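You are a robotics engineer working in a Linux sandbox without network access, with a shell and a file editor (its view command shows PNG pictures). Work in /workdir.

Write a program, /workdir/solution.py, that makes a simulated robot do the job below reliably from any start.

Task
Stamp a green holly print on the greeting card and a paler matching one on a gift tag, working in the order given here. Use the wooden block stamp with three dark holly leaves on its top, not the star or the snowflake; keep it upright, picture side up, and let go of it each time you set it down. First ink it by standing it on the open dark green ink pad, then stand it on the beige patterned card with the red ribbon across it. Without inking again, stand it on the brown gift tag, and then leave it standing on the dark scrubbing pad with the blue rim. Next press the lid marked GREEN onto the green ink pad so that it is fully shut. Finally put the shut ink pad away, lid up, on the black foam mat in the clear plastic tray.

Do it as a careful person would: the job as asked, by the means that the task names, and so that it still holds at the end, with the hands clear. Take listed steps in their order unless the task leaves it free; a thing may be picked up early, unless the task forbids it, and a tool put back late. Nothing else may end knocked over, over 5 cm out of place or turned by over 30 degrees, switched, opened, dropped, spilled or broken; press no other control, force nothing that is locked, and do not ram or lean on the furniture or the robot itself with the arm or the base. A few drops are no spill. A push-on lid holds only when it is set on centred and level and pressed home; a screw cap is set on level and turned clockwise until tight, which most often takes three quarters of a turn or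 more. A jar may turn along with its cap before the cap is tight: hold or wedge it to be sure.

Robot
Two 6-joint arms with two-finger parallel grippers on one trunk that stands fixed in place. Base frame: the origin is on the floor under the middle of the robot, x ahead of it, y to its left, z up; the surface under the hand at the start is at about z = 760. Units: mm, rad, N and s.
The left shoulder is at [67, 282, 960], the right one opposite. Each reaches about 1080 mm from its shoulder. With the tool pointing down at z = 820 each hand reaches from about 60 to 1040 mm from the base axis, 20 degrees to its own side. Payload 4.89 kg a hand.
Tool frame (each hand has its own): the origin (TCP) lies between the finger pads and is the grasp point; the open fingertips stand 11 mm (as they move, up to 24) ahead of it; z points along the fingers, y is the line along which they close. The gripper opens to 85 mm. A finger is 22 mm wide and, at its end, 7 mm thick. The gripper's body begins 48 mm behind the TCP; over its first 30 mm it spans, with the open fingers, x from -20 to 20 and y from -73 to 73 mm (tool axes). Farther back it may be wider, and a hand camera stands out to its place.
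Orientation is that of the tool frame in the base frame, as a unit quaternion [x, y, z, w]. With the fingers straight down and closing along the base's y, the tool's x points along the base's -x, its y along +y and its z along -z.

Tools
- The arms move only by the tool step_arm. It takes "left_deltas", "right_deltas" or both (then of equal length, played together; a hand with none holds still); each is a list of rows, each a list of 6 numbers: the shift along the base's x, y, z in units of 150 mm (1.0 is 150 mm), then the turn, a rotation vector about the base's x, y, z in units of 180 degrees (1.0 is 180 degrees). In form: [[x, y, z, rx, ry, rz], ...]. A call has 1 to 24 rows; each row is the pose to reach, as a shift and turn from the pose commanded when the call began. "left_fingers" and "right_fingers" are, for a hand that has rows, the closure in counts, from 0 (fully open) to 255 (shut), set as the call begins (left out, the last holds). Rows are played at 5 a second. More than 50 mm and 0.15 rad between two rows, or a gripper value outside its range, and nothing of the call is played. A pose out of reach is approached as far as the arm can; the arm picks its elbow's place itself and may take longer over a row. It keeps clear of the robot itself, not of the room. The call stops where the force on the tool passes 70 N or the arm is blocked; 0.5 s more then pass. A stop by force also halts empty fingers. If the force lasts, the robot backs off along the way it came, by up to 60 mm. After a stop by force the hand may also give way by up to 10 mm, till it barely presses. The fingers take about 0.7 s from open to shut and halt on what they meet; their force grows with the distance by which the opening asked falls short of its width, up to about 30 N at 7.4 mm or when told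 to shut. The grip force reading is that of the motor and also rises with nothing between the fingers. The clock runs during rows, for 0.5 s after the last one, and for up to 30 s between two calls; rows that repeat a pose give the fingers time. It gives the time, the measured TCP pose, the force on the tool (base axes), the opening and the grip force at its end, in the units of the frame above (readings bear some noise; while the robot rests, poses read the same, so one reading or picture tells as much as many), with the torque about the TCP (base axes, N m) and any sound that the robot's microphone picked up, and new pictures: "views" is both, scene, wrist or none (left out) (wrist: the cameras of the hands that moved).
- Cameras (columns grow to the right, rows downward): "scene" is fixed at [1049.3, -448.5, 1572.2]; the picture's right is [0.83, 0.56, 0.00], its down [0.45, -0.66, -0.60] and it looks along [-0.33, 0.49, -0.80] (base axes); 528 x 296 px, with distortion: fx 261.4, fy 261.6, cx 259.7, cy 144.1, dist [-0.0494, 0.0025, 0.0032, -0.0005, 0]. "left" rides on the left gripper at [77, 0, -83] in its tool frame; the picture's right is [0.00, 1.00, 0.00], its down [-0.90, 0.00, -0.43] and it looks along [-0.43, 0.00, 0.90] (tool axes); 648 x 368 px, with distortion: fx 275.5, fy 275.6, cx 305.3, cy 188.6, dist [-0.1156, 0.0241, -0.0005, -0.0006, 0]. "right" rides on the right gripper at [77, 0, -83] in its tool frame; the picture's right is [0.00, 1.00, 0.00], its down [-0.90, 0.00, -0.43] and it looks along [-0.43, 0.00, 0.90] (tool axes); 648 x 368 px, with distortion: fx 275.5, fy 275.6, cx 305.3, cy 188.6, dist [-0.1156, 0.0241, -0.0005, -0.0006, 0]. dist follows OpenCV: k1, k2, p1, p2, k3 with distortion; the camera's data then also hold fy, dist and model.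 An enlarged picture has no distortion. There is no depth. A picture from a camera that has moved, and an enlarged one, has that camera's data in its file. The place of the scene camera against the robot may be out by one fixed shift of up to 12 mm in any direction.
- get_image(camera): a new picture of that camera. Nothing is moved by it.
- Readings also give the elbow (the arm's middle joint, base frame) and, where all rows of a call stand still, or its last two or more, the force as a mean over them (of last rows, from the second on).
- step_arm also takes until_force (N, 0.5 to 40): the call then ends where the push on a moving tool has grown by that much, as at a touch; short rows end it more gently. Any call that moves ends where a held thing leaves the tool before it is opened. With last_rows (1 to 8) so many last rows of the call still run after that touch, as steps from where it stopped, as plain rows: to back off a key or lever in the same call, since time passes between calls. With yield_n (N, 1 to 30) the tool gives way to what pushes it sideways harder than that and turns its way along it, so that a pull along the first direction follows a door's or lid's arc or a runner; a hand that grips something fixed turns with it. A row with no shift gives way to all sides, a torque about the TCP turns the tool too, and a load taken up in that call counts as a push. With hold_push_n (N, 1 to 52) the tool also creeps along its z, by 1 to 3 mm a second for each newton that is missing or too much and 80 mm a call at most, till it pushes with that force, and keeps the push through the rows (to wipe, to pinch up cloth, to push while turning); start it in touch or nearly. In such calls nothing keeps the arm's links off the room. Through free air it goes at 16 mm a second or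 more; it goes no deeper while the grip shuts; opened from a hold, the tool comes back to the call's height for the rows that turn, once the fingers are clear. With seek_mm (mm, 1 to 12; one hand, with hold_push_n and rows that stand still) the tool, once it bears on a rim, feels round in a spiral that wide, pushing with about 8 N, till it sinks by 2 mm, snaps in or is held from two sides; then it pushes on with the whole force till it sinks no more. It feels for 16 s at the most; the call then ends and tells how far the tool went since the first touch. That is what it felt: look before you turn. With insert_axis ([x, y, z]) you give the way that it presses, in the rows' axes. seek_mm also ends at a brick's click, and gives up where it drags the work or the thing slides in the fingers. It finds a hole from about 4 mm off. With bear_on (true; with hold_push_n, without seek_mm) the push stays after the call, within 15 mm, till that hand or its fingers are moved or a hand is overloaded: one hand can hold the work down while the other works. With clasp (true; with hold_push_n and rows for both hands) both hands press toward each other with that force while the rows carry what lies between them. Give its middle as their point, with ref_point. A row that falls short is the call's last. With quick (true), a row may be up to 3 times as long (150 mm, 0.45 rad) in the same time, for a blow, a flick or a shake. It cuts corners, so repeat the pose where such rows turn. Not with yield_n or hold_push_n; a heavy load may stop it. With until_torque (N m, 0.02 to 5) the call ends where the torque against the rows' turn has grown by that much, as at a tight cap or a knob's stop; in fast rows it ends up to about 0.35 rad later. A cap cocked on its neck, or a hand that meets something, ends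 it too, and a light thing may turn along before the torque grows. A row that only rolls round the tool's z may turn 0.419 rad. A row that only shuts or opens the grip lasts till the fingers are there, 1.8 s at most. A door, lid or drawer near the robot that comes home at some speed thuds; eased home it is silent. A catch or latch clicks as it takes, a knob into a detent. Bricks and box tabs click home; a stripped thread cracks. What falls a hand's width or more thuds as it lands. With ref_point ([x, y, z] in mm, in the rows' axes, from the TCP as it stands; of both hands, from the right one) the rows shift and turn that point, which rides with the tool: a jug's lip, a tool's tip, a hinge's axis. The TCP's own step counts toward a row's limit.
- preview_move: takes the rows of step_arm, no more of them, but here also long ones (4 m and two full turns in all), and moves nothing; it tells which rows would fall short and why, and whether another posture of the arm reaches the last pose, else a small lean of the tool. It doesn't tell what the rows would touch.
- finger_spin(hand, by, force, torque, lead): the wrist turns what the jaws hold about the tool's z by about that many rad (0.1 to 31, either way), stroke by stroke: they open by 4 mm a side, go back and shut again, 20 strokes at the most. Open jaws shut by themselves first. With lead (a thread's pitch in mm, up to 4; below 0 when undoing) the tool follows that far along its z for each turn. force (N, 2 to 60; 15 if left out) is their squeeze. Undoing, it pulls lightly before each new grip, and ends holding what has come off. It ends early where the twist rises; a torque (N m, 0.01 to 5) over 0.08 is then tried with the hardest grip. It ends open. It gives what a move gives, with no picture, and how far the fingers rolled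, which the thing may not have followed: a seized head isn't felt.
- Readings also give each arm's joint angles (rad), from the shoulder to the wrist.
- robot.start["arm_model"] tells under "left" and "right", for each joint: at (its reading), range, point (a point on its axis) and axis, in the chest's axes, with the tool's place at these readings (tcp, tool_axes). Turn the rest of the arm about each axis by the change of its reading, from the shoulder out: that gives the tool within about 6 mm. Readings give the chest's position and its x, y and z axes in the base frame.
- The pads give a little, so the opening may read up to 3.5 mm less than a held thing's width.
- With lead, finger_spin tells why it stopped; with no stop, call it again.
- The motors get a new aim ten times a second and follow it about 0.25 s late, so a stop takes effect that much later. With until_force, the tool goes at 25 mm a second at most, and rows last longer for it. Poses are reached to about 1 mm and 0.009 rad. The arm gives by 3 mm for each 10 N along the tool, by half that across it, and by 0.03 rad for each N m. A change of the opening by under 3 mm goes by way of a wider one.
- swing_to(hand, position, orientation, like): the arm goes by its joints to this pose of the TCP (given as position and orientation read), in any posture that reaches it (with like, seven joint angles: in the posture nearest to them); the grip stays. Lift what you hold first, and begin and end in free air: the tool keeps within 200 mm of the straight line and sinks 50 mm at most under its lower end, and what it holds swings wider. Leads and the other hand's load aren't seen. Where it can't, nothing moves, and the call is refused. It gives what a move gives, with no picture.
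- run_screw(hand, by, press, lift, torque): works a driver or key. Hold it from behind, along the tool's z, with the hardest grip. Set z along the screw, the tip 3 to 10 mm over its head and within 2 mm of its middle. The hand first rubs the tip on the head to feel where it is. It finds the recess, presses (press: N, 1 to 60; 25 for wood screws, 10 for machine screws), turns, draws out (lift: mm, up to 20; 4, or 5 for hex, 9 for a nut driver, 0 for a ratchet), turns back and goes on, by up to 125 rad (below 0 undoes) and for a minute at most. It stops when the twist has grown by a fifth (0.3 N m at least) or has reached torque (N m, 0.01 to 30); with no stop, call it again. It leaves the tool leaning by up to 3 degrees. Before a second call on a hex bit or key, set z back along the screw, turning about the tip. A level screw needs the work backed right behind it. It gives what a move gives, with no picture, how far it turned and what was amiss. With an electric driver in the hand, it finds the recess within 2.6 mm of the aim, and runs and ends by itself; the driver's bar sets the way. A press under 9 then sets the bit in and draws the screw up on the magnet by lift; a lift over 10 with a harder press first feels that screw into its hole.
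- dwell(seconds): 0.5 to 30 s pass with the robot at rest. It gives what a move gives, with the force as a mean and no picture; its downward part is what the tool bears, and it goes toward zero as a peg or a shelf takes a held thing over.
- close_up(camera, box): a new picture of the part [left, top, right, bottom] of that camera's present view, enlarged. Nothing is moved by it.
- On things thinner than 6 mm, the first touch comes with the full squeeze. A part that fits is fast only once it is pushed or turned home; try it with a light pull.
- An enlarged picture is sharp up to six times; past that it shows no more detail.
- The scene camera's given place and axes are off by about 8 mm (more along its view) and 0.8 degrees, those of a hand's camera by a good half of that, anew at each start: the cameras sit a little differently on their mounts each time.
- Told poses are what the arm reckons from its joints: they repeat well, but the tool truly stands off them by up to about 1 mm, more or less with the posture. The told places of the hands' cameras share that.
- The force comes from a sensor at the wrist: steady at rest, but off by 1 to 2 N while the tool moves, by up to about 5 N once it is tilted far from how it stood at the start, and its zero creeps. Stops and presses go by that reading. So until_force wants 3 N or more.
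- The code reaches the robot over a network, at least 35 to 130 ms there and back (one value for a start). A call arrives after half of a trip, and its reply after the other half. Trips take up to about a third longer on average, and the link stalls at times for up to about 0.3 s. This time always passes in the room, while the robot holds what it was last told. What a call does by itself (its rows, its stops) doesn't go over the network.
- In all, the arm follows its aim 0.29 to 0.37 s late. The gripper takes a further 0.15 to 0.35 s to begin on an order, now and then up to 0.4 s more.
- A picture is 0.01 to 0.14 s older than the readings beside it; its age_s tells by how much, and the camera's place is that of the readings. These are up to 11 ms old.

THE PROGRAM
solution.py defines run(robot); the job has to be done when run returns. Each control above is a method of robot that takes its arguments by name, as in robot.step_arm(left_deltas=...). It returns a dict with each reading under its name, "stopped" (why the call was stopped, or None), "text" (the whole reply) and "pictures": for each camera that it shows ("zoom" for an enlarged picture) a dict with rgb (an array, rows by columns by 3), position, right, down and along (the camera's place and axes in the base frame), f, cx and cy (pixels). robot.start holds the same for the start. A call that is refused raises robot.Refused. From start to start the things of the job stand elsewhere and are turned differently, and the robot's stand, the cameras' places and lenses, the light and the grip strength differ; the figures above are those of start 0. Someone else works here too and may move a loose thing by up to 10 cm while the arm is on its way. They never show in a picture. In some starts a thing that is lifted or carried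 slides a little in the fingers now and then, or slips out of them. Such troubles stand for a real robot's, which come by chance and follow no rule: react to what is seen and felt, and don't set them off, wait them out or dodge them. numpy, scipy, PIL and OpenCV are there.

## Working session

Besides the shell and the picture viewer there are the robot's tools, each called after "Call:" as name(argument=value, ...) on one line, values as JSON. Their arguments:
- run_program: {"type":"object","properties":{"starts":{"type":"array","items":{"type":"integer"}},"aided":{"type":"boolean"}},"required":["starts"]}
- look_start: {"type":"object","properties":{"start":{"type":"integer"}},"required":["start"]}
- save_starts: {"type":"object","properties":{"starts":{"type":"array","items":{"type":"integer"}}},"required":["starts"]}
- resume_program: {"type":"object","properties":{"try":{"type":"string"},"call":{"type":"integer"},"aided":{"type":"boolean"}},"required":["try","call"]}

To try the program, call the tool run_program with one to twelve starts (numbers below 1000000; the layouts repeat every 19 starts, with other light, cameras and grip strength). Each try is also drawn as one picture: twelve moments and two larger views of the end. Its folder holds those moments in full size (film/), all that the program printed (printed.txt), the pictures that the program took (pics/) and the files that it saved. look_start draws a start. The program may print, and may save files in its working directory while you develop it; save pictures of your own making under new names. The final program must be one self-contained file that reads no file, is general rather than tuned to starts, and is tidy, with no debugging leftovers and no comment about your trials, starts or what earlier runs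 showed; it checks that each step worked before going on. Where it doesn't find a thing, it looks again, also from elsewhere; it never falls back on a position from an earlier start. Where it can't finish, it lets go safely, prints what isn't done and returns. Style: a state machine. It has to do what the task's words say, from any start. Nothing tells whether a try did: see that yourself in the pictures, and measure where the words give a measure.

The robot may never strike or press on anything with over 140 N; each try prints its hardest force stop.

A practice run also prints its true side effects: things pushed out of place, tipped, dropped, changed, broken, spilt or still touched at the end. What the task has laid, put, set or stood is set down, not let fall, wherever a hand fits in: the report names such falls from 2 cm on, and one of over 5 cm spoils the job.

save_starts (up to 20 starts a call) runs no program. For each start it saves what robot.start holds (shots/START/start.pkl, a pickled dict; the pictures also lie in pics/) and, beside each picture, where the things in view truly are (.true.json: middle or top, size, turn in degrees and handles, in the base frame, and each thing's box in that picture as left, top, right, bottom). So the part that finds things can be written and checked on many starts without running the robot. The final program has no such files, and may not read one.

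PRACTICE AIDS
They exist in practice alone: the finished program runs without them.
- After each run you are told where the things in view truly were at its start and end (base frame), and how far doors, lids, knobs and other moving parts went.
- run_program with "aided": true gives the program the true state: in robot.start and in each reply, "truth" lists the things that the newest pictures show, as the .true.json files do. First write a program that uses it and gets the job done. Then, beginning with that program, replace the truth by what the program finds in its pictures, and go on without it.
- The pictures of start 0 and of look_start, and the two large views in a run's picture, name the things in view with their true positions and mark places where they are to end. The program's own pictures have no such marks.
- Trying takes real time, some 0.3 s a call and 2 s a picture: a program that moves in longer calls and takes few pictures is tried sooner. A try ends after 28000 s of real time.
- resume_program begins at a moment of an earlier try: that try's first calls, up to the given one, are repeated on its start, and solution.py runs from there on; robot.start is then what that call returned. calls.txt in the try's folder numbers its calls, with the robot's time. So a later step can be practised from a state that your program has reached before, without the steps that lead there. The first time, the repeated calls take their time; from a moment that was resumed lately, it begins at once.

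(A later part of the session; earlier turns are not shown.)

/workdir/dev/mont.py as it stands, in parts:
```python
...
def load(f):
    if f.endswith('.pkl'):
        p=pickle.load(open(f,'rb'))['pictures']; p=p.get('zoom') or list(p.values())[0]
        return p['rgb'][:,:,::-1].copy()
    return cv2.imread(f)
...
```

View /workdir/view/m.png

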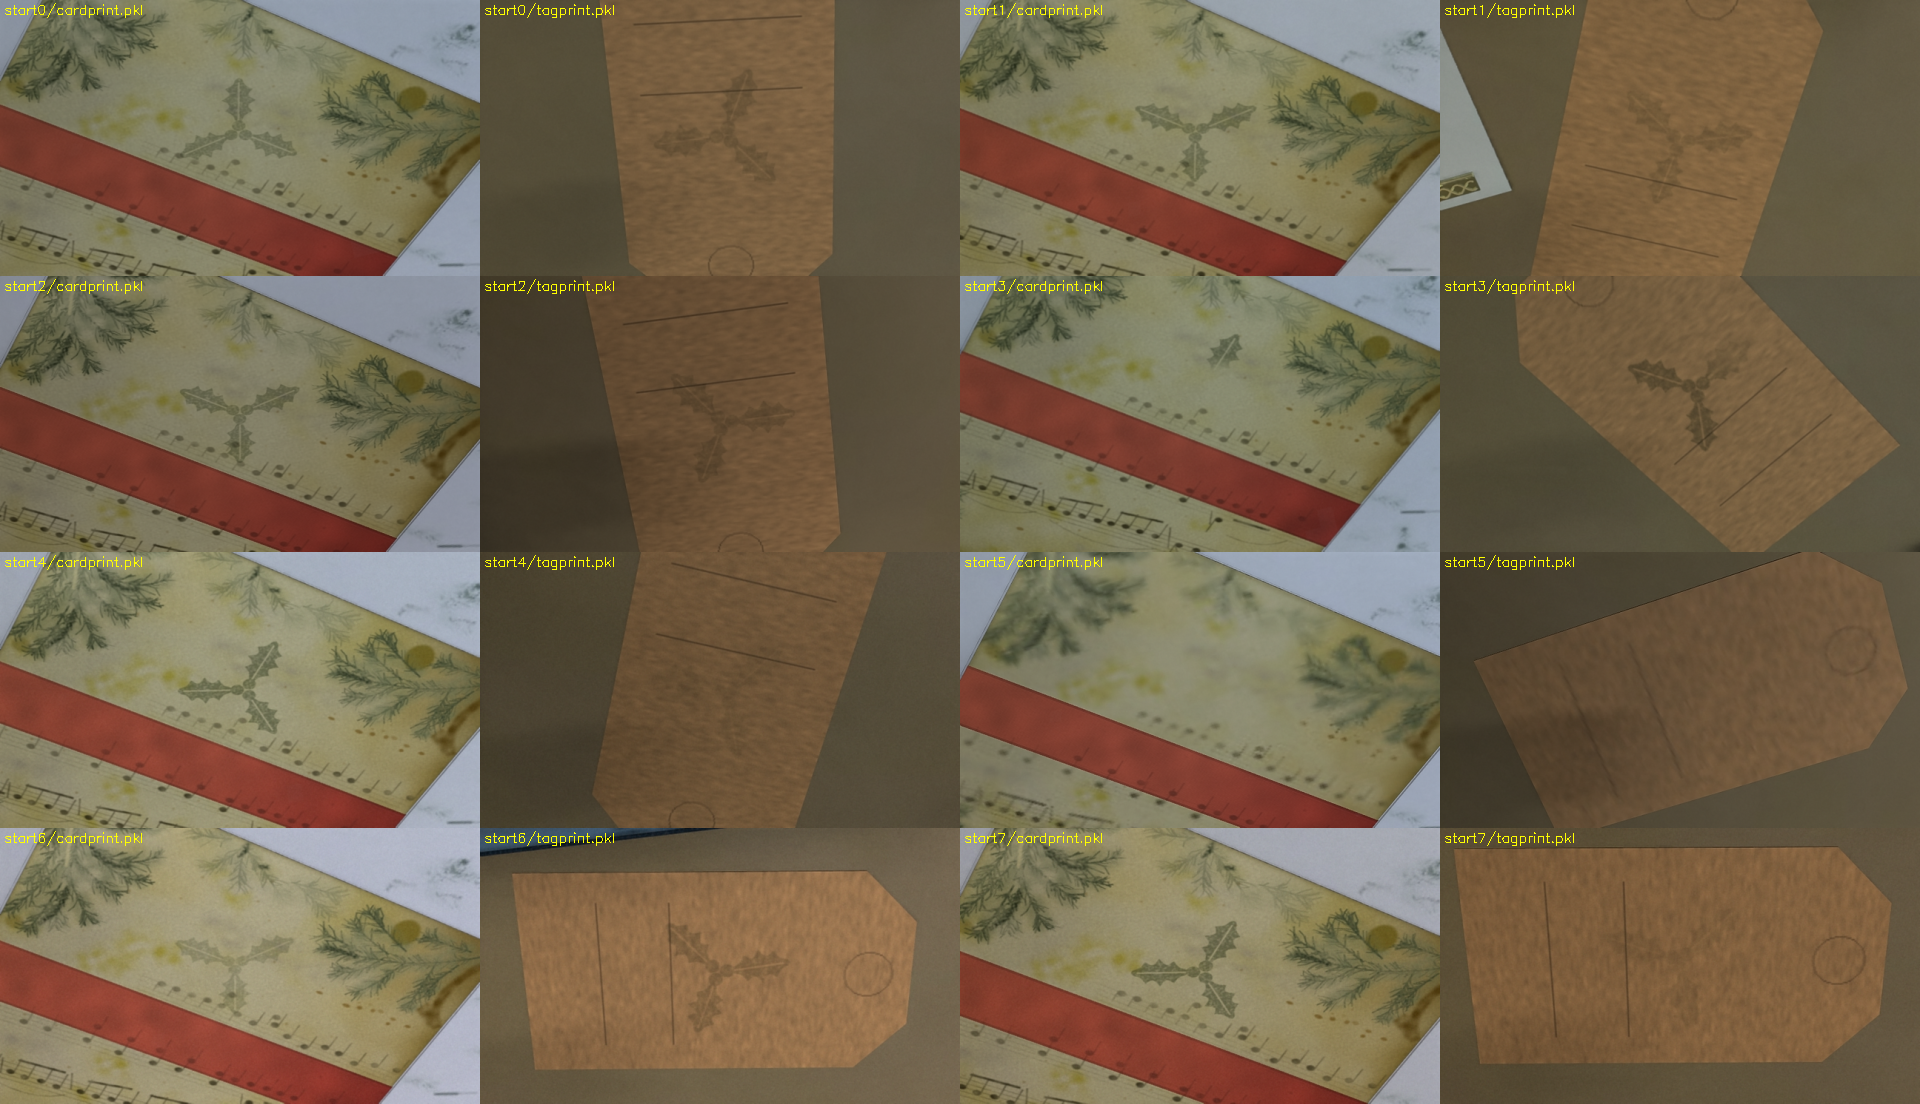

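View /workdir/runs/009_start5/film.png

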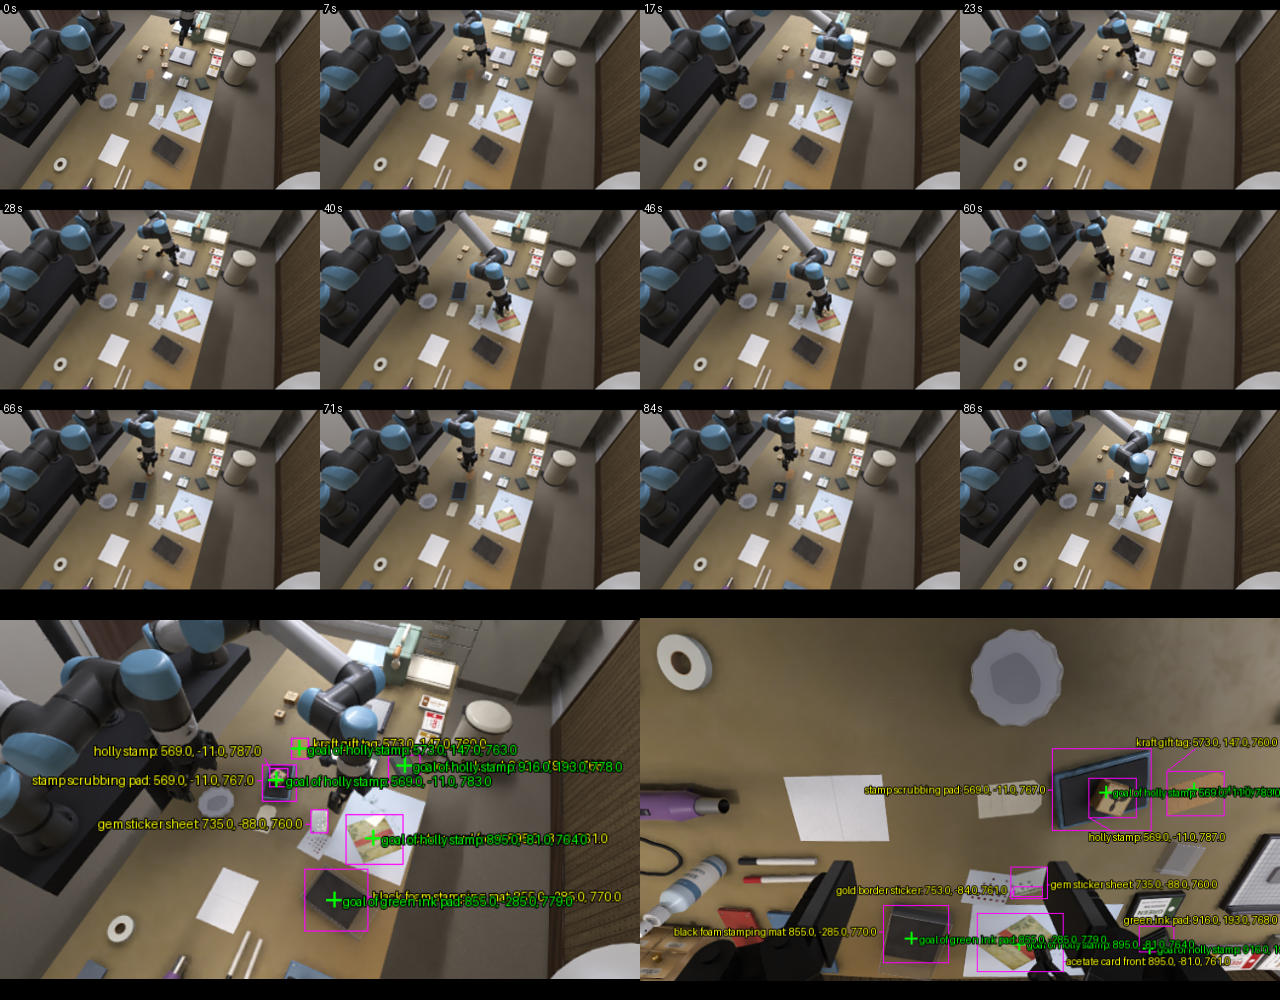

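```bash
cd /workdir; ls; ls dev runs shots view | head -150; cat dev/base2.py; cat dev/ortho.py; cat dev/mont.py
```

```text
dev
pics
runs
shots
solution.py
start0
view
dev:
base.py
base2.py
mont.py
ortho.py
t1.py

runs:
002_start0
003_start0
004_start6
005_start6
006_start6
007_start0
008_start0
008_start17
008_start6
009_start0
009_start1
009_start2
009_start3
009_start4
009_start5
009_start6
009_start7

shots:
0
1
10
11
12
13
14
15
16
17
18
2
3
4
5
6
7
8
9

view:
m.png
s0_left.png
s0_right.png
s0_scene.png
sc0.png
sc1.png
sc2.png
sc3.png
wl.png
import pickle, numpy as np, cv2
from scipy.spatial.transform import Rotation as Rot
DOWN = np.diag([-1.0, 1.0, -1.0])
def tool(yaw, lean=0.0):
    return Rot.from_euler('z', yaw, degrees=True).as_matrix() @ Rot.from_euler('y', -lean, degrees=True).as_matrix() @ DOWN
def tip(w): return float(np.interp(w, [0, 20, 40, 56.5, 68.5, 76.4, 85.3], [23.6, 23.6, 22.1, 19.4, 16.6, 14.0, 10.6]))
class H:
    def __init__(s, robot):
        s.r = robot; s.last = robot.start; s.truth = {}
        s.note(robot.start)
        s.cmd = {h: s.pose(h) for h in ('left', 'right')}
    def note(s, rep):
        if 'left_position' in rep: s.last = {**s.last, **rep}
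        for t in rep.get('truth') or []: s.truth[t['name']] = t
        return rep
    def pose(s, h):
        return np.array(s.last[h + '_position'], float), Rot.from_quat(s.last[h + '_orientation']).as_matrix()
    def move(s, h, p, R=None, step=45, hold=0, **kw):
        p0, R0 = s.cmd[h]
        R = R0 if R is None else R
        d = np.array(p, float) - p0; w = Rot.from_matrix(R @ R0.T).as_rotvec()
        n = int(max(1, np.ceil(np.linalg.norm(d) / step), np.ceil(np.linalg.norm(w) / 0.14)))
        rows = [list(np.r_[d * k / n / 150, w * k / n / np.pi]) for k in range(1, n + 1)]
        rows += [rows[-1]] * hold
        rep = s.note(s.r.step_arm(**{h + '_deltas': rows[:24]}, **kw))
        k = min(n, 24)
        s.cmd[h] = (p0 + d * k / n, Rot.from_rotvec(w * k / n).as_matrix() @ R0)
        if rep['stopped'] or 'out of reach' in rep['text'] or 'hold_push_n' in kw:
            q = s.pose(h)[0]
            if 'on the row' in str(rep['stopped']) and np.linalg.norm(d) > 0:
                s.cmd[h] = (p0 + d * ((q - p0) @ d) / (d @ d), s.cmd[h][1])
            else: s.cmd[h] = s.pose(h)
        elif n > 24: return s.move(h, p, R, step, hold, **kw)
        return rep
    def by(s, h, d, **kw): return s.move(h, s.cmd[h][0] + np.array(d, float), **kw)
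    def grip(s, h, w, n=1):
        return s.note(s.r.step_arm(**{h + '_deltas': [[0] * 6] * n, h + '_fingers': int(np.clip(round((85 - w) * 3), 0, 255))}))
    def save(s, name, rep):
        pickle.dump({**s.last, **rep}, open(f'{name}.pkl', 'wb'))
    def show(s, tag, r, h='left'):
        p, R = s.pose(h)
        print(tag, r['time'], p, np.round(np.degrees(Rot.from_matrix(R @ s.cmd[h][1].T).as_rotvec()), 2), r[h + '_wrist_force'], r[h + '_torque'], r[h + '_width'], r[h + '_grip_force'], r['stopped'], [l for l in r['text'].split('\n') if not l.startswith(('left_', 'right_', 'time', 'chest', 'left joints', 'right joints', 'stopped'))])
    def zoom(s, name, P, half, cam='left'):
        im = s.note(s.r.get_image(camera=cam)); pic = im['pictures'][cam]
        u, v = project(pic, P); Hh, W = pic['rgb'].shape[:2]
        z = s.note(s.r.close_up(camera=cam, box=[max(0, int(u - half * 1.6)), max(0, int(v - half)), min(W, int(u + half * 1.6)), min(Hh, int(v + half))]))
        s.save(name, z)
    def tell(s, *names):
        for n in names: print('   ', {k: v for k, v in s.truth[n].items() if k != 'size'})
def project(pic, P):
    v = np.array(P, float) - pic['position']
    x, y, z = v @ pic['right'], v @ pic['down'], v @ pic['along']
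    x, y = x / z, y / z
    r2 = x * x + y * y
    k = pic.get('dist', [0] * 5)
    g = 1 + k[0] * r2 + k[1] * r2 * r2
    return np.array([pic['f'] * x * g + pic['cx'], pic['f'] * y * g + pic['cy']])
import numpy as np, cv2, pickle
def proj(pic,P):
    v=np.asarray(P,float)-pic['position']
    x,y,z=v@pic['right'],v@pic['down'],v@pic['along']
    x,y=x/z,y/z
    k=pic.get('dist',np.zeros(5)); r2=x*x+y*y; g=1+k[0]*r2+k[1]*r2*r2
    xd=x*g+2*k[2]*x*y+k[3]*(r2+2*x*x); yd=y*g+k[2]*(r2+2*y*y)+2*k[3]*x*y
    return np.stack([pic['f']*xd+pic['cx'],pic.get('fy',pic['f'])*yd+pic['cy']],-1)
def patch(pic,c,yaw,z,hx,hy,res):
    u=np.arange(-hx,hx,res)+res/2; v=np.arange(-hy,hy,res)+res/2
    U,V=np.meshgrid(u,v); a=np.radians(yaw)
    P=np.stack([c[0]+U*np.cos(a)-V*np.sin(a),c[1]+U*np.sin(a)+V*np.cos(a),np.full(U.shape,z)],-1)
    m=proj(pic,P).astype(np.float32)
    return cv2.remap(pic['rgb'],m[...,0],m[...,1],cv2.INTER_LINEAR)
def pic(f):
    p=pickle.load(open(f,'rb'))['pictures']; return p.get('zoom') or list(p.values())[0]
def grid(im,hx,hy,res,step=10):
    im=im[:,:,::-1].copy()
    for u in np.arange(-(hx//step)*step,hx,step):
        x=int((u+hx)/res); cv2.line(im,(x,0),(x,8),(0,255,255),1); cv2.putText(im,str(int(u)),(x-8,20),0,0.33,(0,255,255),1)
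    for v in np.arange(-(hy//step)*step,hy,step):
        y=int((v+hy)/res); cv2.line(im,(0,y),(8,y),(0,255,255),1); cv2.putText(im,str(int(v)),(10,y+3),0,0.33,(0,255,255),1)
    return im
import sys,cv2,numpy as np,pickle
def load(f):
    if f.endswith('.pkl'):
        p=pickle.load(open(f,'rb'))['pictures']; p=p.get('zoom') or list(p.values())[0]
        return p['rgb'][:,:,::-1].copy()
    return cv2.imread(f)
def mont(ims,cols,out,w=648,h=372,labels=None):
    cells=[]
    for i,im in enumerate(ims):
        s=min(w/im.shape[1],h/im.shape[0]); im=cv2.resize(im,None,fx=s,fy=s,interpolation=cv2.INTER_AREA if s<1 else cv2.INTER_CUBIC)
        if im.ndim==2: im=cv2.cvtColor(im,cv2.COLOR_GRAY2BGR)
        c=np.zeros((h,w,3),np.uint8); c[:im.shape[0],:im.shape[1]]=im[:h,:w]
        if labels: cv2.putText(c,str(labels[i]),(4,14),0,0.45,(0,255,255),1)
        cells.append(c)
    while len(cells)%cols: cells.append(cells[0]*0)
    cv2.imwrite(out,np.vstack([np.hstack(cells[i:i+cols]) for i in range(0,len(cells),cols)]))
if __name__=='__main__':
    fs=sys.argv[3:]
    mont([load(f) for f in fs],int(sys.argv[2]),sys.argv[1],labels=[f.split('/')[-1] for f in fs])
```

```bash
cd /workdir; cat solution.py; ls shots/0 shots/0/pics; python3 -c "
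import json
d=json.load(open('shots/0/pics/000_scene.true.json'))
print(type(d))
print(json.dumps(d)[:6000])
"
```

```text
import pickle, numpy as np, cv2
from scipy.spatial.transform import Rotation as Rot
DOWN = np.diag([-1.0, 1.0, -1.0])
def tool(yaw, lean=0.0):
    return Rot.from_euler('z', yaw, degrees=True).as_matrix() @ Rot.from_euler('y', -lean, degrees=True).as_matrix() @ DOWN
def tip(w): return float(np.interp(w, [0, 20, 40, 56.5, 68.5, 76.4, 85.3], [23.6, 23.6, 22.1, 19.4, 16.6, 14.0, 10.6]))
class H:
    def __init__(s, robot):
        s.r = robot; s.last = robot.start; s.truth = {}
        s.note(robot.start)
        s.cmd = {h: s.pose(h) for h in ('left', 'right')}
    def note(s, rep):
        if 'left_position' in rep: s.last = {**s.last, **rep}
        for t in rep.get('truth') or []: s.truth[t['name']] = t
        return rep
    def pose(s, h):
        return np.array(s.last[h + '_position'], float), Rot.from_quat(s.last[h + '_orientation']).as_matrix()
    def move(s, h, p, R=None, step=45, hold=0, **kw):
        p0, R0 = s.cmd[h]
        R = R0 if R is None else R
        d = np.array(p, float) - p0; w = Rot.from_matrix(R @ R0.T).as_rotvec()
        n = int(max(1, np.ceil(np.linalg.norm(d) / step), np.ceil(np.linalg.norm(w) / 0.14)))
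        rows = [list(np.r_[d * k / n / 150, w * k / n / np.pi]) for k in range(1, n + 1)]
        rows += [rows[-1]] * hold
        rep = s.note(s.r.step_arm(**{h + '_deltas': rows[:24]}, **kw))
        k = min(n, 24)
        s.cmd[h] = (p0 + d * k / n, Rot.from_rotvec(w * k / n).as_matrix() @ R0)
        if rep['stopped'] or 'out of reach' in rep['text'] or 'hold_push_n' in kw:
            q = s.pose(h)[0]
            if 'on the row' in str(rep['stopped']) and np.linalg.norm(d) > 0:
                s.cmd[h] = (p0 + d * ((q - p0) @ d) / (d @ d), s.cmd[h][1])
            else: s.cmd[h] = s.pose(h)
        elif n > 24: return s.move(h, p, R, step, hold, **kw)
        return rep
    def by(s, h, d, **kw): return s.move(h, s.cmd[h][0] + np.array(d, float), **kw)
    def grip(s, h, w, n=1):
        return s.note(s.r.step_arm(**{h + '_deltas': [[0] * 6] * n, h + '_fingers': int(np.clip(round((85 - w) * 3), 0, 255))}))
    def save(s, name, rep):
        pickle.dump({**s.last, **rep}, open(f'{name}.pkl', 'wb'))
    def show(s, tag, r, h='left'):
        p, R = s.pose(h)
        print(tag, r['time'], p, np.round(np.degrees(Rot.from_matrix(R @ s.cmd[h][1].T).as_rotvec()), 2), r[h + '_wrist_force'], r[h + '_torque'], r[h + '_width'], r[h + '_grip_force'], r['stopped'], [l for l in r['text'].split('\n') if not l.startswith(('left_', 'right_', 'time', 'chest', 'left joints', 'right joints', 'stopped'))])
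    def zoom(s, name, P, half, cam='left'):
        im = s.note(s.r.get_image(camera=cam)); pic = im['pictures'][cam]
        u, v = project(pic, P); Hh, W = pic['rgb'].shape[:2]
        z = s.note(s.r.close_up(camera=cam, box=[max(0, int(u - half * 1.6)), max(0, int(v - half)), min(W, int(u + half * 1.6)), min(Hh, int(v + half))]))
        s.save(name, z)
    def tell(s, *names):
        for n in names: print('   ', {k: v for k, v in s.truth[n].items() if k != 'size'})
def project(pic, P):
    v = np.array(P, float) - pic['position']
    x, y, z = v @ pic['right'], v @ pic['down'], v @ pic['along']
    x, y = x / z, y / z
    r2 = x * x + y * y
    k = pic.get('dist', [0] * 5)
    g = 1 + k[0] * r2 + k[1] * r2 * r2
    return np.array([pic['f'] * x * g + pic['cx'], pic['f'] * y * g + pic['cy']])
def run(robot):
    h = H(robot); L = 'left'
    def C(n): return np.array(h.truth[n]['centre'], float)
    def look(): h.note(robot.get_image(camera='left'))
    key = {540: 0, 597: 1, 490: 2, 574: 3, 514: 4, 730: 5, 551: 6, 516: 7}[int(robot.start['left_position'][0])]
    PR = [((10, 1), (10, 1), (10, 1)), ((25, 1), (10, 1), (10, 1)), ((25, 4), (10, 1), (10, 1)), ((25, 1), (10, 1), (25, 3)),
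          ((25, 1), (25, 1), (25, 1)), ((25, 1), (10, 4), (10, 4)), ((25, 1), (5, 1), (20, 1)), ((40, 3), (15, 1), (25, 2))][key]
    print('PR', PR)
    def low(lean, w=40): return tip(w) * np.cos(np.radians(lean)) + 11 * abs(np.sin(np.radians(lean)))
    def leg(name, top, lean, want, press, shift=(0, 0, 0)):
        look()
        S = C('holly stamp'); y = h.truth['holly stamp']['yaw']
        y = (y - want + 45) % 90 - 45 + want
        foot = S[2] - 12
        R = tool(y, lean)
        z = foot + 6 + low(lean)
        off = -R[:, 2] * 12; off[2] = 0
        h.grip(L, 54)
        h.move(L, np.r_[S[:2], z + 35] + off, R)
        h.move(L, np.r_[S[:2], z] + off, step=10)
        h.grip(L, 0)
        h.by(L, [0, 0, 795 - foot], step=10)
        T = C(name) + shift; R2 = tool(want, lean); off = -R2[:, 2] * 12; off[2] = 0
        h.move(L, np.r_[T[:2], z - foot + 795] + off, R2, step=35)
        h.move(L, np.r_[T[:2], z - foot + top + 5] + off, step=10)
        r = h.by(L, [0, 0, -12], step=2, until_force=3); h.show('set', r)
        f0 = r['left_wrist_force'][2]; p0 = h.cmd[L][0].copy()
        d = press[0] / 1.9
        r = h.by(L, [0, 0, -d], step=6, hold=int(press[1] * 5) - 2); h.show('press', r)
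        h.move(L, p0)
        h.show('open', h.grip(L, 54)); h.by(L, [0, 0, 35])
    leg('green ink pad', 775.5, 10, -7, PR[0])
    sh = np.array([-0.682, 0.731, 0]) * 27
    leg('acetate card front', 761, 22, -20, PR[1], sh)
    leg('kraft gift tag', 760.4, 22, -20, PR[2])
    leg('stamp scrubbing pad', 775, 0, -15, (3, 1))
    h.grip(L, 85)
    h.move(L, C('kraft gift tag') + [0, 0, 90], tool(0)); h.zoom('tagprint', C('kraft gift tag'), 45)
    h.move(L, C('acetate card front') + [-95, 35, 90], tool(-20, 0)); h.zoom('cardprint', C('acetate card front') + sh, 40)
shots/0:
pics
start.pkl

shots/0/pics:
000_left.json
000_left.png
000_left.true.json
000_right.json
000_right.png
000_right.true.json
000_scene.json
000_scene.png
000_scene.true.json
<class 'dict'>
{"time_s": 0.0, "things": [{"name": "holly stamp", "centre": [638.0, 332.0, 772.0], "size": [40.0, 40.0, 24.0], "yaw": -83.0, "tilt": 0, "foot_top_z": [760.0, 784.0], "box": [275, 86, 287, 97]}, {"name": "green ink pad", "centre": [955.0, 214.0, 768.0], "size": [96.0, 68.0, 16.0], "yaw": -90.0, "tilt": 0, "foot_top_z": [760.0, 775.0], "box": [322, 130, 349, 154]}, {"name": "acetate card front", "centre": [945.0, -32.0, 761.0], "size": [118.0, 122.0, 1.0], "yaw": -137.0, "tilt": 0, "foot_top_z": [760.0, 761.0], "box": [282, 171, 325, 208]}, {"name": "kraft gift tag", "centre": [755.0, 89.0, 760.0], "size": [50.0, 90.0, 0.0], "yaw": -88.0, "tilt": 0, "foot_top_z": [760.0, 760.0], "box": [261, 132, 287, 149]}, {"name": "stamp scrubbing pad", "centre": [651.0, 35.0, 767.0], "size": [136.0, 88.0, 15.0], "yaw": 100.0, "tilt": 0, "foot_top_z": [760.0, 775.0], "box": [226, 122, 261, 154]}, {"name": "black foam stamping mat", "centre": [905.0, -235.0, 770.0], "size": [96.0, 128.0, 12.0], "yaw": -103.0, "tilt": 0, "foot_top_z":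 [764.0, 776.0], "box": [235, 206, 287, 259]}, {"name": "star stamp", "centre": [500.0, 300.0, 772.0], "size": [32.0, 32.0, 24.0], "yaw": -90.0, "tilt": 0, "foot_top_z": [760.0, 784.0], "box": [246, 79, 256, 89]}, {"name": "felt ink blender", "centre": [632.0, 400.0, 793.0], "size": [34.0, 34.0, 66.0], "yaw": -90.0, "tilt": 0, "foot_top_z": [760.0, 826.0], "box": [284, 72, 291, 87]}, {"name": "snowflake stamp", "centre": [500.0, 400.0, 772.0], "size": [45.0, 45.0, 24.0], "yaw": -90.0, "tilt": 0, "foot_top_z": [760.0, 784.0], "box": [257, 66, 270, 78]}, {"name": "white card blank", "centre": [653.0, -335.0, 760.0], "size": [105.0, 140.0, 0.0], "yaw": 1.0, "tilt": 0, "foot_top_z": [760.0, 760.0], "box": [149, 190, 203, 242]}, {"name": "eraser", "centre": [630.0, 490.0, 766.0], "size": [62.0, 22.0, 12.0], "yaw": -70.0, "tilt": 0, "foot_top_z": [760.0, 772.0], "box": [294, 68, 300, 78]}, {"name": "cream gift tag", "centre": [635.0, -90.0, 760.0], "size": [50.0, 90.0, 0.0], "yaw": 7.0, "tilt": 0, "foot_top_z": [760.0, 760.0], "box": [209, 149, 231, 170]}, {"name": "scalloped stamp block", "centre": [480.0, -100.0, 772.0], "size": [104.0, 104.0, 13.0], "yaw": -90.0, "tilt": 0, "foot_top_z": [765.0, 778.0], "box": [173, 128, 201, 151]}, {"name": "square stamp block", "centre": [740.0, 215.0, 766.0], "size": [60.0, 60.0, 13.0], "yaw": -99.0, "tilt": 0, "foot_top_z": [760.0, 773.0], "box": [278, 110, 298, 126]}, {"name": "stamping platform lid", "centre": [780.0, 440.0, 780.0], "handles": [[686.0, 440.0, 779.0]], "moves": "turns", "axis": [0.0, 1.0, 0.0], "pivot": [860.0, 440.0, 780.0], "now": -0.2, "shut_open": [0.0, 115.0], "box": [296, 74, 344, 106]}, {"name": "greeting cling stamp", "centre": [775.0, 440.0, 775.0], "size": [66.0, 36.0, 6.0], "yaw": -90.0, "tilt": 180, "foot_top_z":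 [772.0, 778.0], "box": [313, 83, 327, 95]}]}
```

```bash
cd /workdir; python3 - <<'E'
import json,glob,pickle,numpy as np
allt={}
for s in range(19):
    T={}
    for f in glob.glob(f'shots/{s}/pics/*.true.json'):
        for t in json.load(open(f))['things']: T[t['name']]=t
    allt[s]=T
    st=pickle.load(open(f'shots/{s}/start.pkl','rb'))
    def g(n): 
        t=T.get(n); return '%4d %4d %4d'%(t['centre'][0],t['centre'][1],t.get('yaw',0)) if t else ' -'*7
    print(s,'|',' | '.join(g(n) for n in ['holly stamp','green ink pad','green pad lid','acetate card front','kraft gift tag','stamp scrubbing pad','black foam stamping mat']), np.round(st['left_position']), np.round(st['right_position']))
names=sorted({n for T in allt.values() for n in T}); print(names)
pickle.dump(allt,open('dev/truth.pkl','wb'))
E
```

```text
0 |  638  332  -83 |  955  214  -90 |  - - - - - - - |  945  -32 -137 |  755   89  -88 |  651   35  100 |  905 -235 -103 [ 540.  311. 1034.] [ 598. -236. 1068.]
1 |  572  113   93 |  936  176   40 |  - - - - - - - |  895  -82 -137 |  732  -10   77 |  562   11 -178 |  855 -285 -103 [ 597.  217. 1024.] [ 683. -331. 1022.]
2 |  742  306  120 |  897  201   89 |  - - - - - - - |  845  -32 -137 |  516  201  -82 |  594   92    8 |  805 -235 -103 [ 490.  357. 1022.] [ 588. -175. 1062.]
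3 |  731  241    7 |  913  200  -13 |  - - - - - - - |  895  -82 -137 |  725   49  134 |  561   22 -172 |  855 -285 -103 [ 574.  326. 1060.] [ 619. -160. 1022.]
4 |  838  318    0 |  920  220  -90 |  - - - - - - - |  895  -32 -137 |  636  120 -104 |  563    7  179 |  855 -235 -103 [ 514.  337. 1022.] [ 569. -183.  995.]
5 |  641  241  107 |  916  194  -53 |  - - - - - - - |  895  -82 -137 |  573  147   19 |  569  -11  -74 |  855 -285 -103 [730. 311. 969.] [ 511. -230. 1021.]
6 |  794  319   42 |  943  233  -29 |  - - - - - - - |  895  -32 -137 |  720   80    0 |  641   53   96 |  855 -235 -103 [ 551.  301. 1069.] [ 549. -116.  994.]
7 |  522  203    6 |  893  166   -2 |  - - - - - - - |  845  -82 -137 |  670   30    0 |  553   -6 -156 |  805 -285 -103 [ 517.  218. 1074.] [ 536. -162. 1040.]
8 |  562  208   21 |  840  185  -97 |  - - - - - - - |  845  -82 -137 |  670   30    0 |  530   20  -55 |  805 -285 -103 [ 585.  314. 1050.] [ 652. -189.  985.]
9 |  755   46   28 |  915  160  161 |  - - - - - - - |  895  -81 -137 |  658 -166  -10 |  644   28   90 |  855 -285 -103 [ 644.  207. 1022.] [ 527. -193. 1070.]
10 |  615  263   57 |  900  156 -111 |  - - - - - - - |  895  -82 -137 |  670   65  178 |  560   71   61 |  855 -285 -103 [ 679.  260. 1043.] [ 567. -249. 1030.]
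11 |  511  170  163 |  863  157 -132 |  - - - - - - - |  845  -82 -137 |  674    8 -145 |  539   41  178 |  805 -285 -103 [581. 282. 995.] [ 581. -170.  990.]
12 |  732  248 -100 |  870  170  -90 |  - - - - - - - |  845  -82 -137 |  670   30    0 |  583   -6  -96 |  805 -285 -103 [ 672.  302. 1060.] [ 574. -240. 1007.]
13 |  622  194  -78 |  895  137 -121 |  - - - - - - - |  845 -132 -137 |  529  -80   93 |  524   80  -76 |  805 -335 -103 [581. 196. 968.] [ 579. -293.  972.]
14 |  553  220  -52 |  897  143  160 |  - - - - - - - |  845 -132 -137 |  558   93    5 |  583  -38  -99 |  805 -335 -103 [616. 339. 994.] [ 614. -278.  988.]
15 |  519  220 -112 |  879  214    0 |  - - - - - - - |  845  -82 -137 |  608  -99  -26 |  559   61  179 |  805 -285 -103 [ 580.  263. 1000.] [ 691. -237.  984.]
16 |  693  244  142 |  931  194   71 |  - - - - - - - |  895  -82 -137 |  708   12 -104 |  561    4   29 |  855 -285 -103 [ 656.  293. 1071.] [ 630. -178. 1072.]
17 |  644  259  112 |  911  186   78 |  - - - - - - - |  895  -82 -137 |  729   39  -87 |  616  -16  -91 |  855 -285 -103 [ 568.  262. 1062.] [ 542. -143. 1026.]
18 |  652  319  130 |  870  220  -90 |  - - - - - - - |  845  -32 -137 |  597   15  121 |  515  144  -14 |  805 -235 -103 [ 589.  285. 1074.] [ 529. -184. 1056.]
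['acetate card front', 'black fine liner', 'black foam stamping mat', 'clear plastic tray', 'cream gift tag', 'embossing machine crank', 'eraser', 'felt ink blender', 'gem sticker sheet', 'gold border sticker', 'green ink pad', 'green ink pad lid', 'greeting cling stamp', 'holly stamp', 'kraft gift tag', 'pearl sticker sheet', 'red fine liner', 'scalloped stamp block', 'silver gem sticker', 'snowflake stamp', 'square stamp block', 'stamp cleaner pump', 'stamp scrubbing pad', 'stamping platform', 'stamping platform lid', 'star stamp', 'white card blank']
```

View /workdir/start0/pics/000_scene.png

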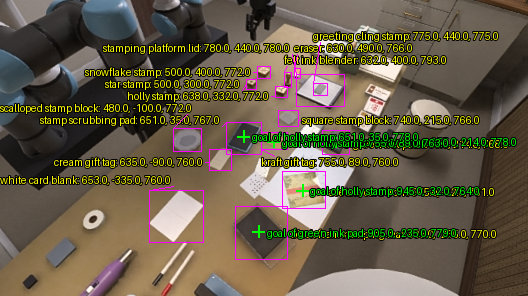

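View /workdir/view/wl.png

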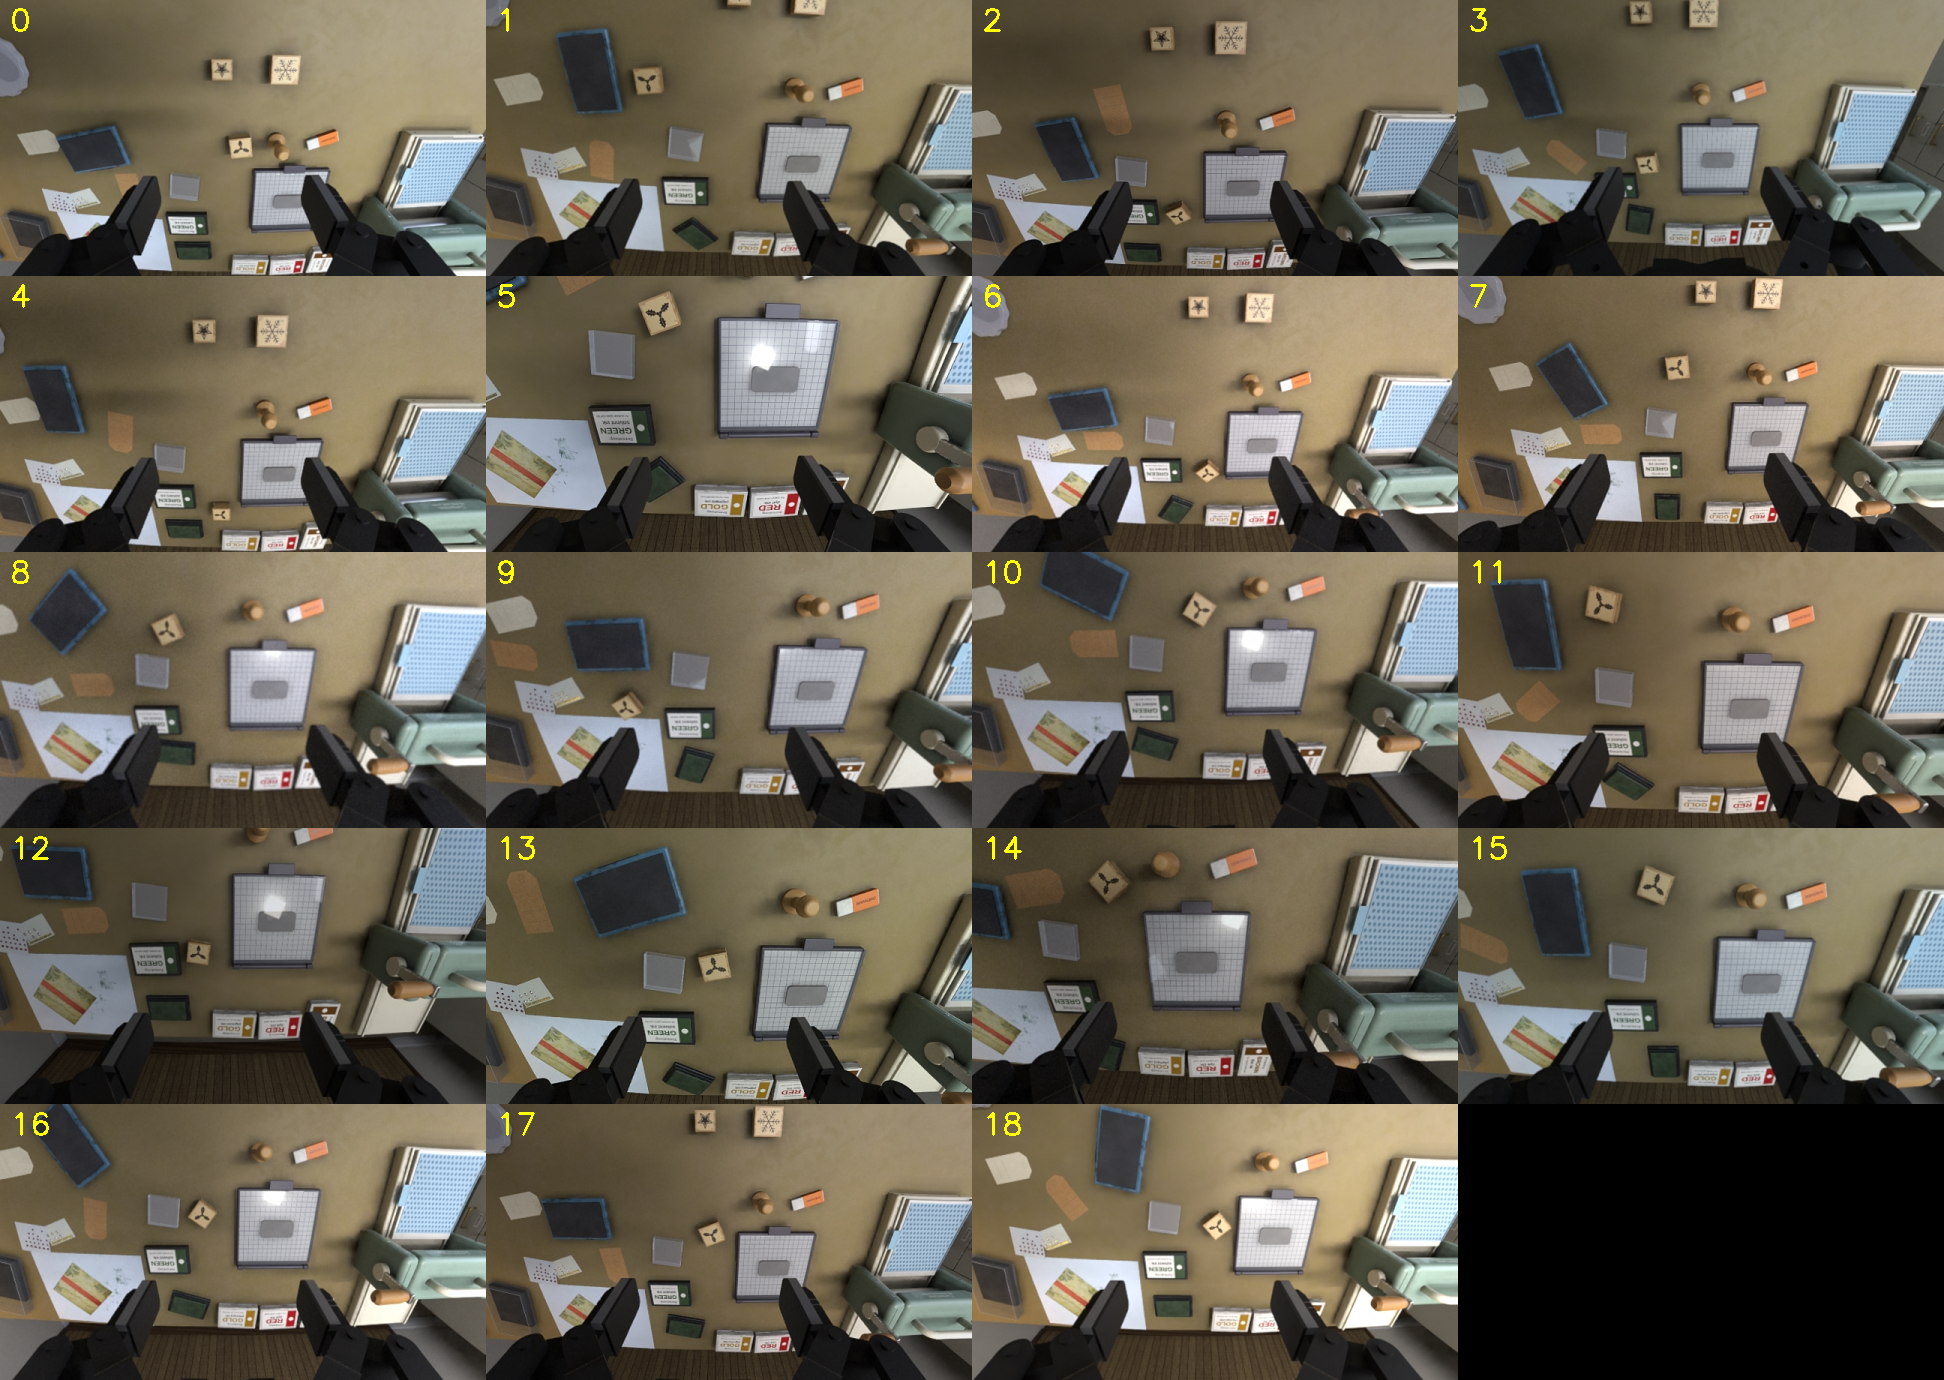

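```bash
cd /workdir; python3 dev/mont.py view/m.png 3 runs/003_start0/{pad,lid,stamp,mat,card,tag,scrub}.pkl runs/005_start6/{padgrip,lidgrip}.pkl runs/004_start6/{f0,f87,f135}.pkl; ls runs/007_start0 runs/009_start3 runs/009_start3/pics
```

```text
runs/007_start0:
aceta_a.pkl
aceta_b.pkl
aceta_c.pkl
calls.txt
cardprint.pkl
film
film.png
green_a.pkl
green_b.pkl
green_c.pkl
kraft_a.pkl
kraft_b.pkl
kraft_c.pkl
pics
printed.txt
solution.py
stamp_a.pkl
stamp_b.pkl
stamp_c.pkl
tagprint.pkl
tray_a.pkl
tray_b.pkl
tray_c.pkl

runs/009_start3:
calls.txt
cardprint.pkl
film
film.png
pics
printed.txt
solution.py
tagprint.pkl

runs/009_start3/pics:
000_left.json
000_left.png
000_right.json
000_right.png
000_scene.json
000_scene.png
001_left.json
001_left.png
017_left.json
017_left.png
033_left.json
033_left.png
049_left.json
049_left.png
067_left.json
067_left.png
068_zoom.json
068_zoom.png
070_left.json
070_left.png
071_zoom.json
071_zoom.png
```

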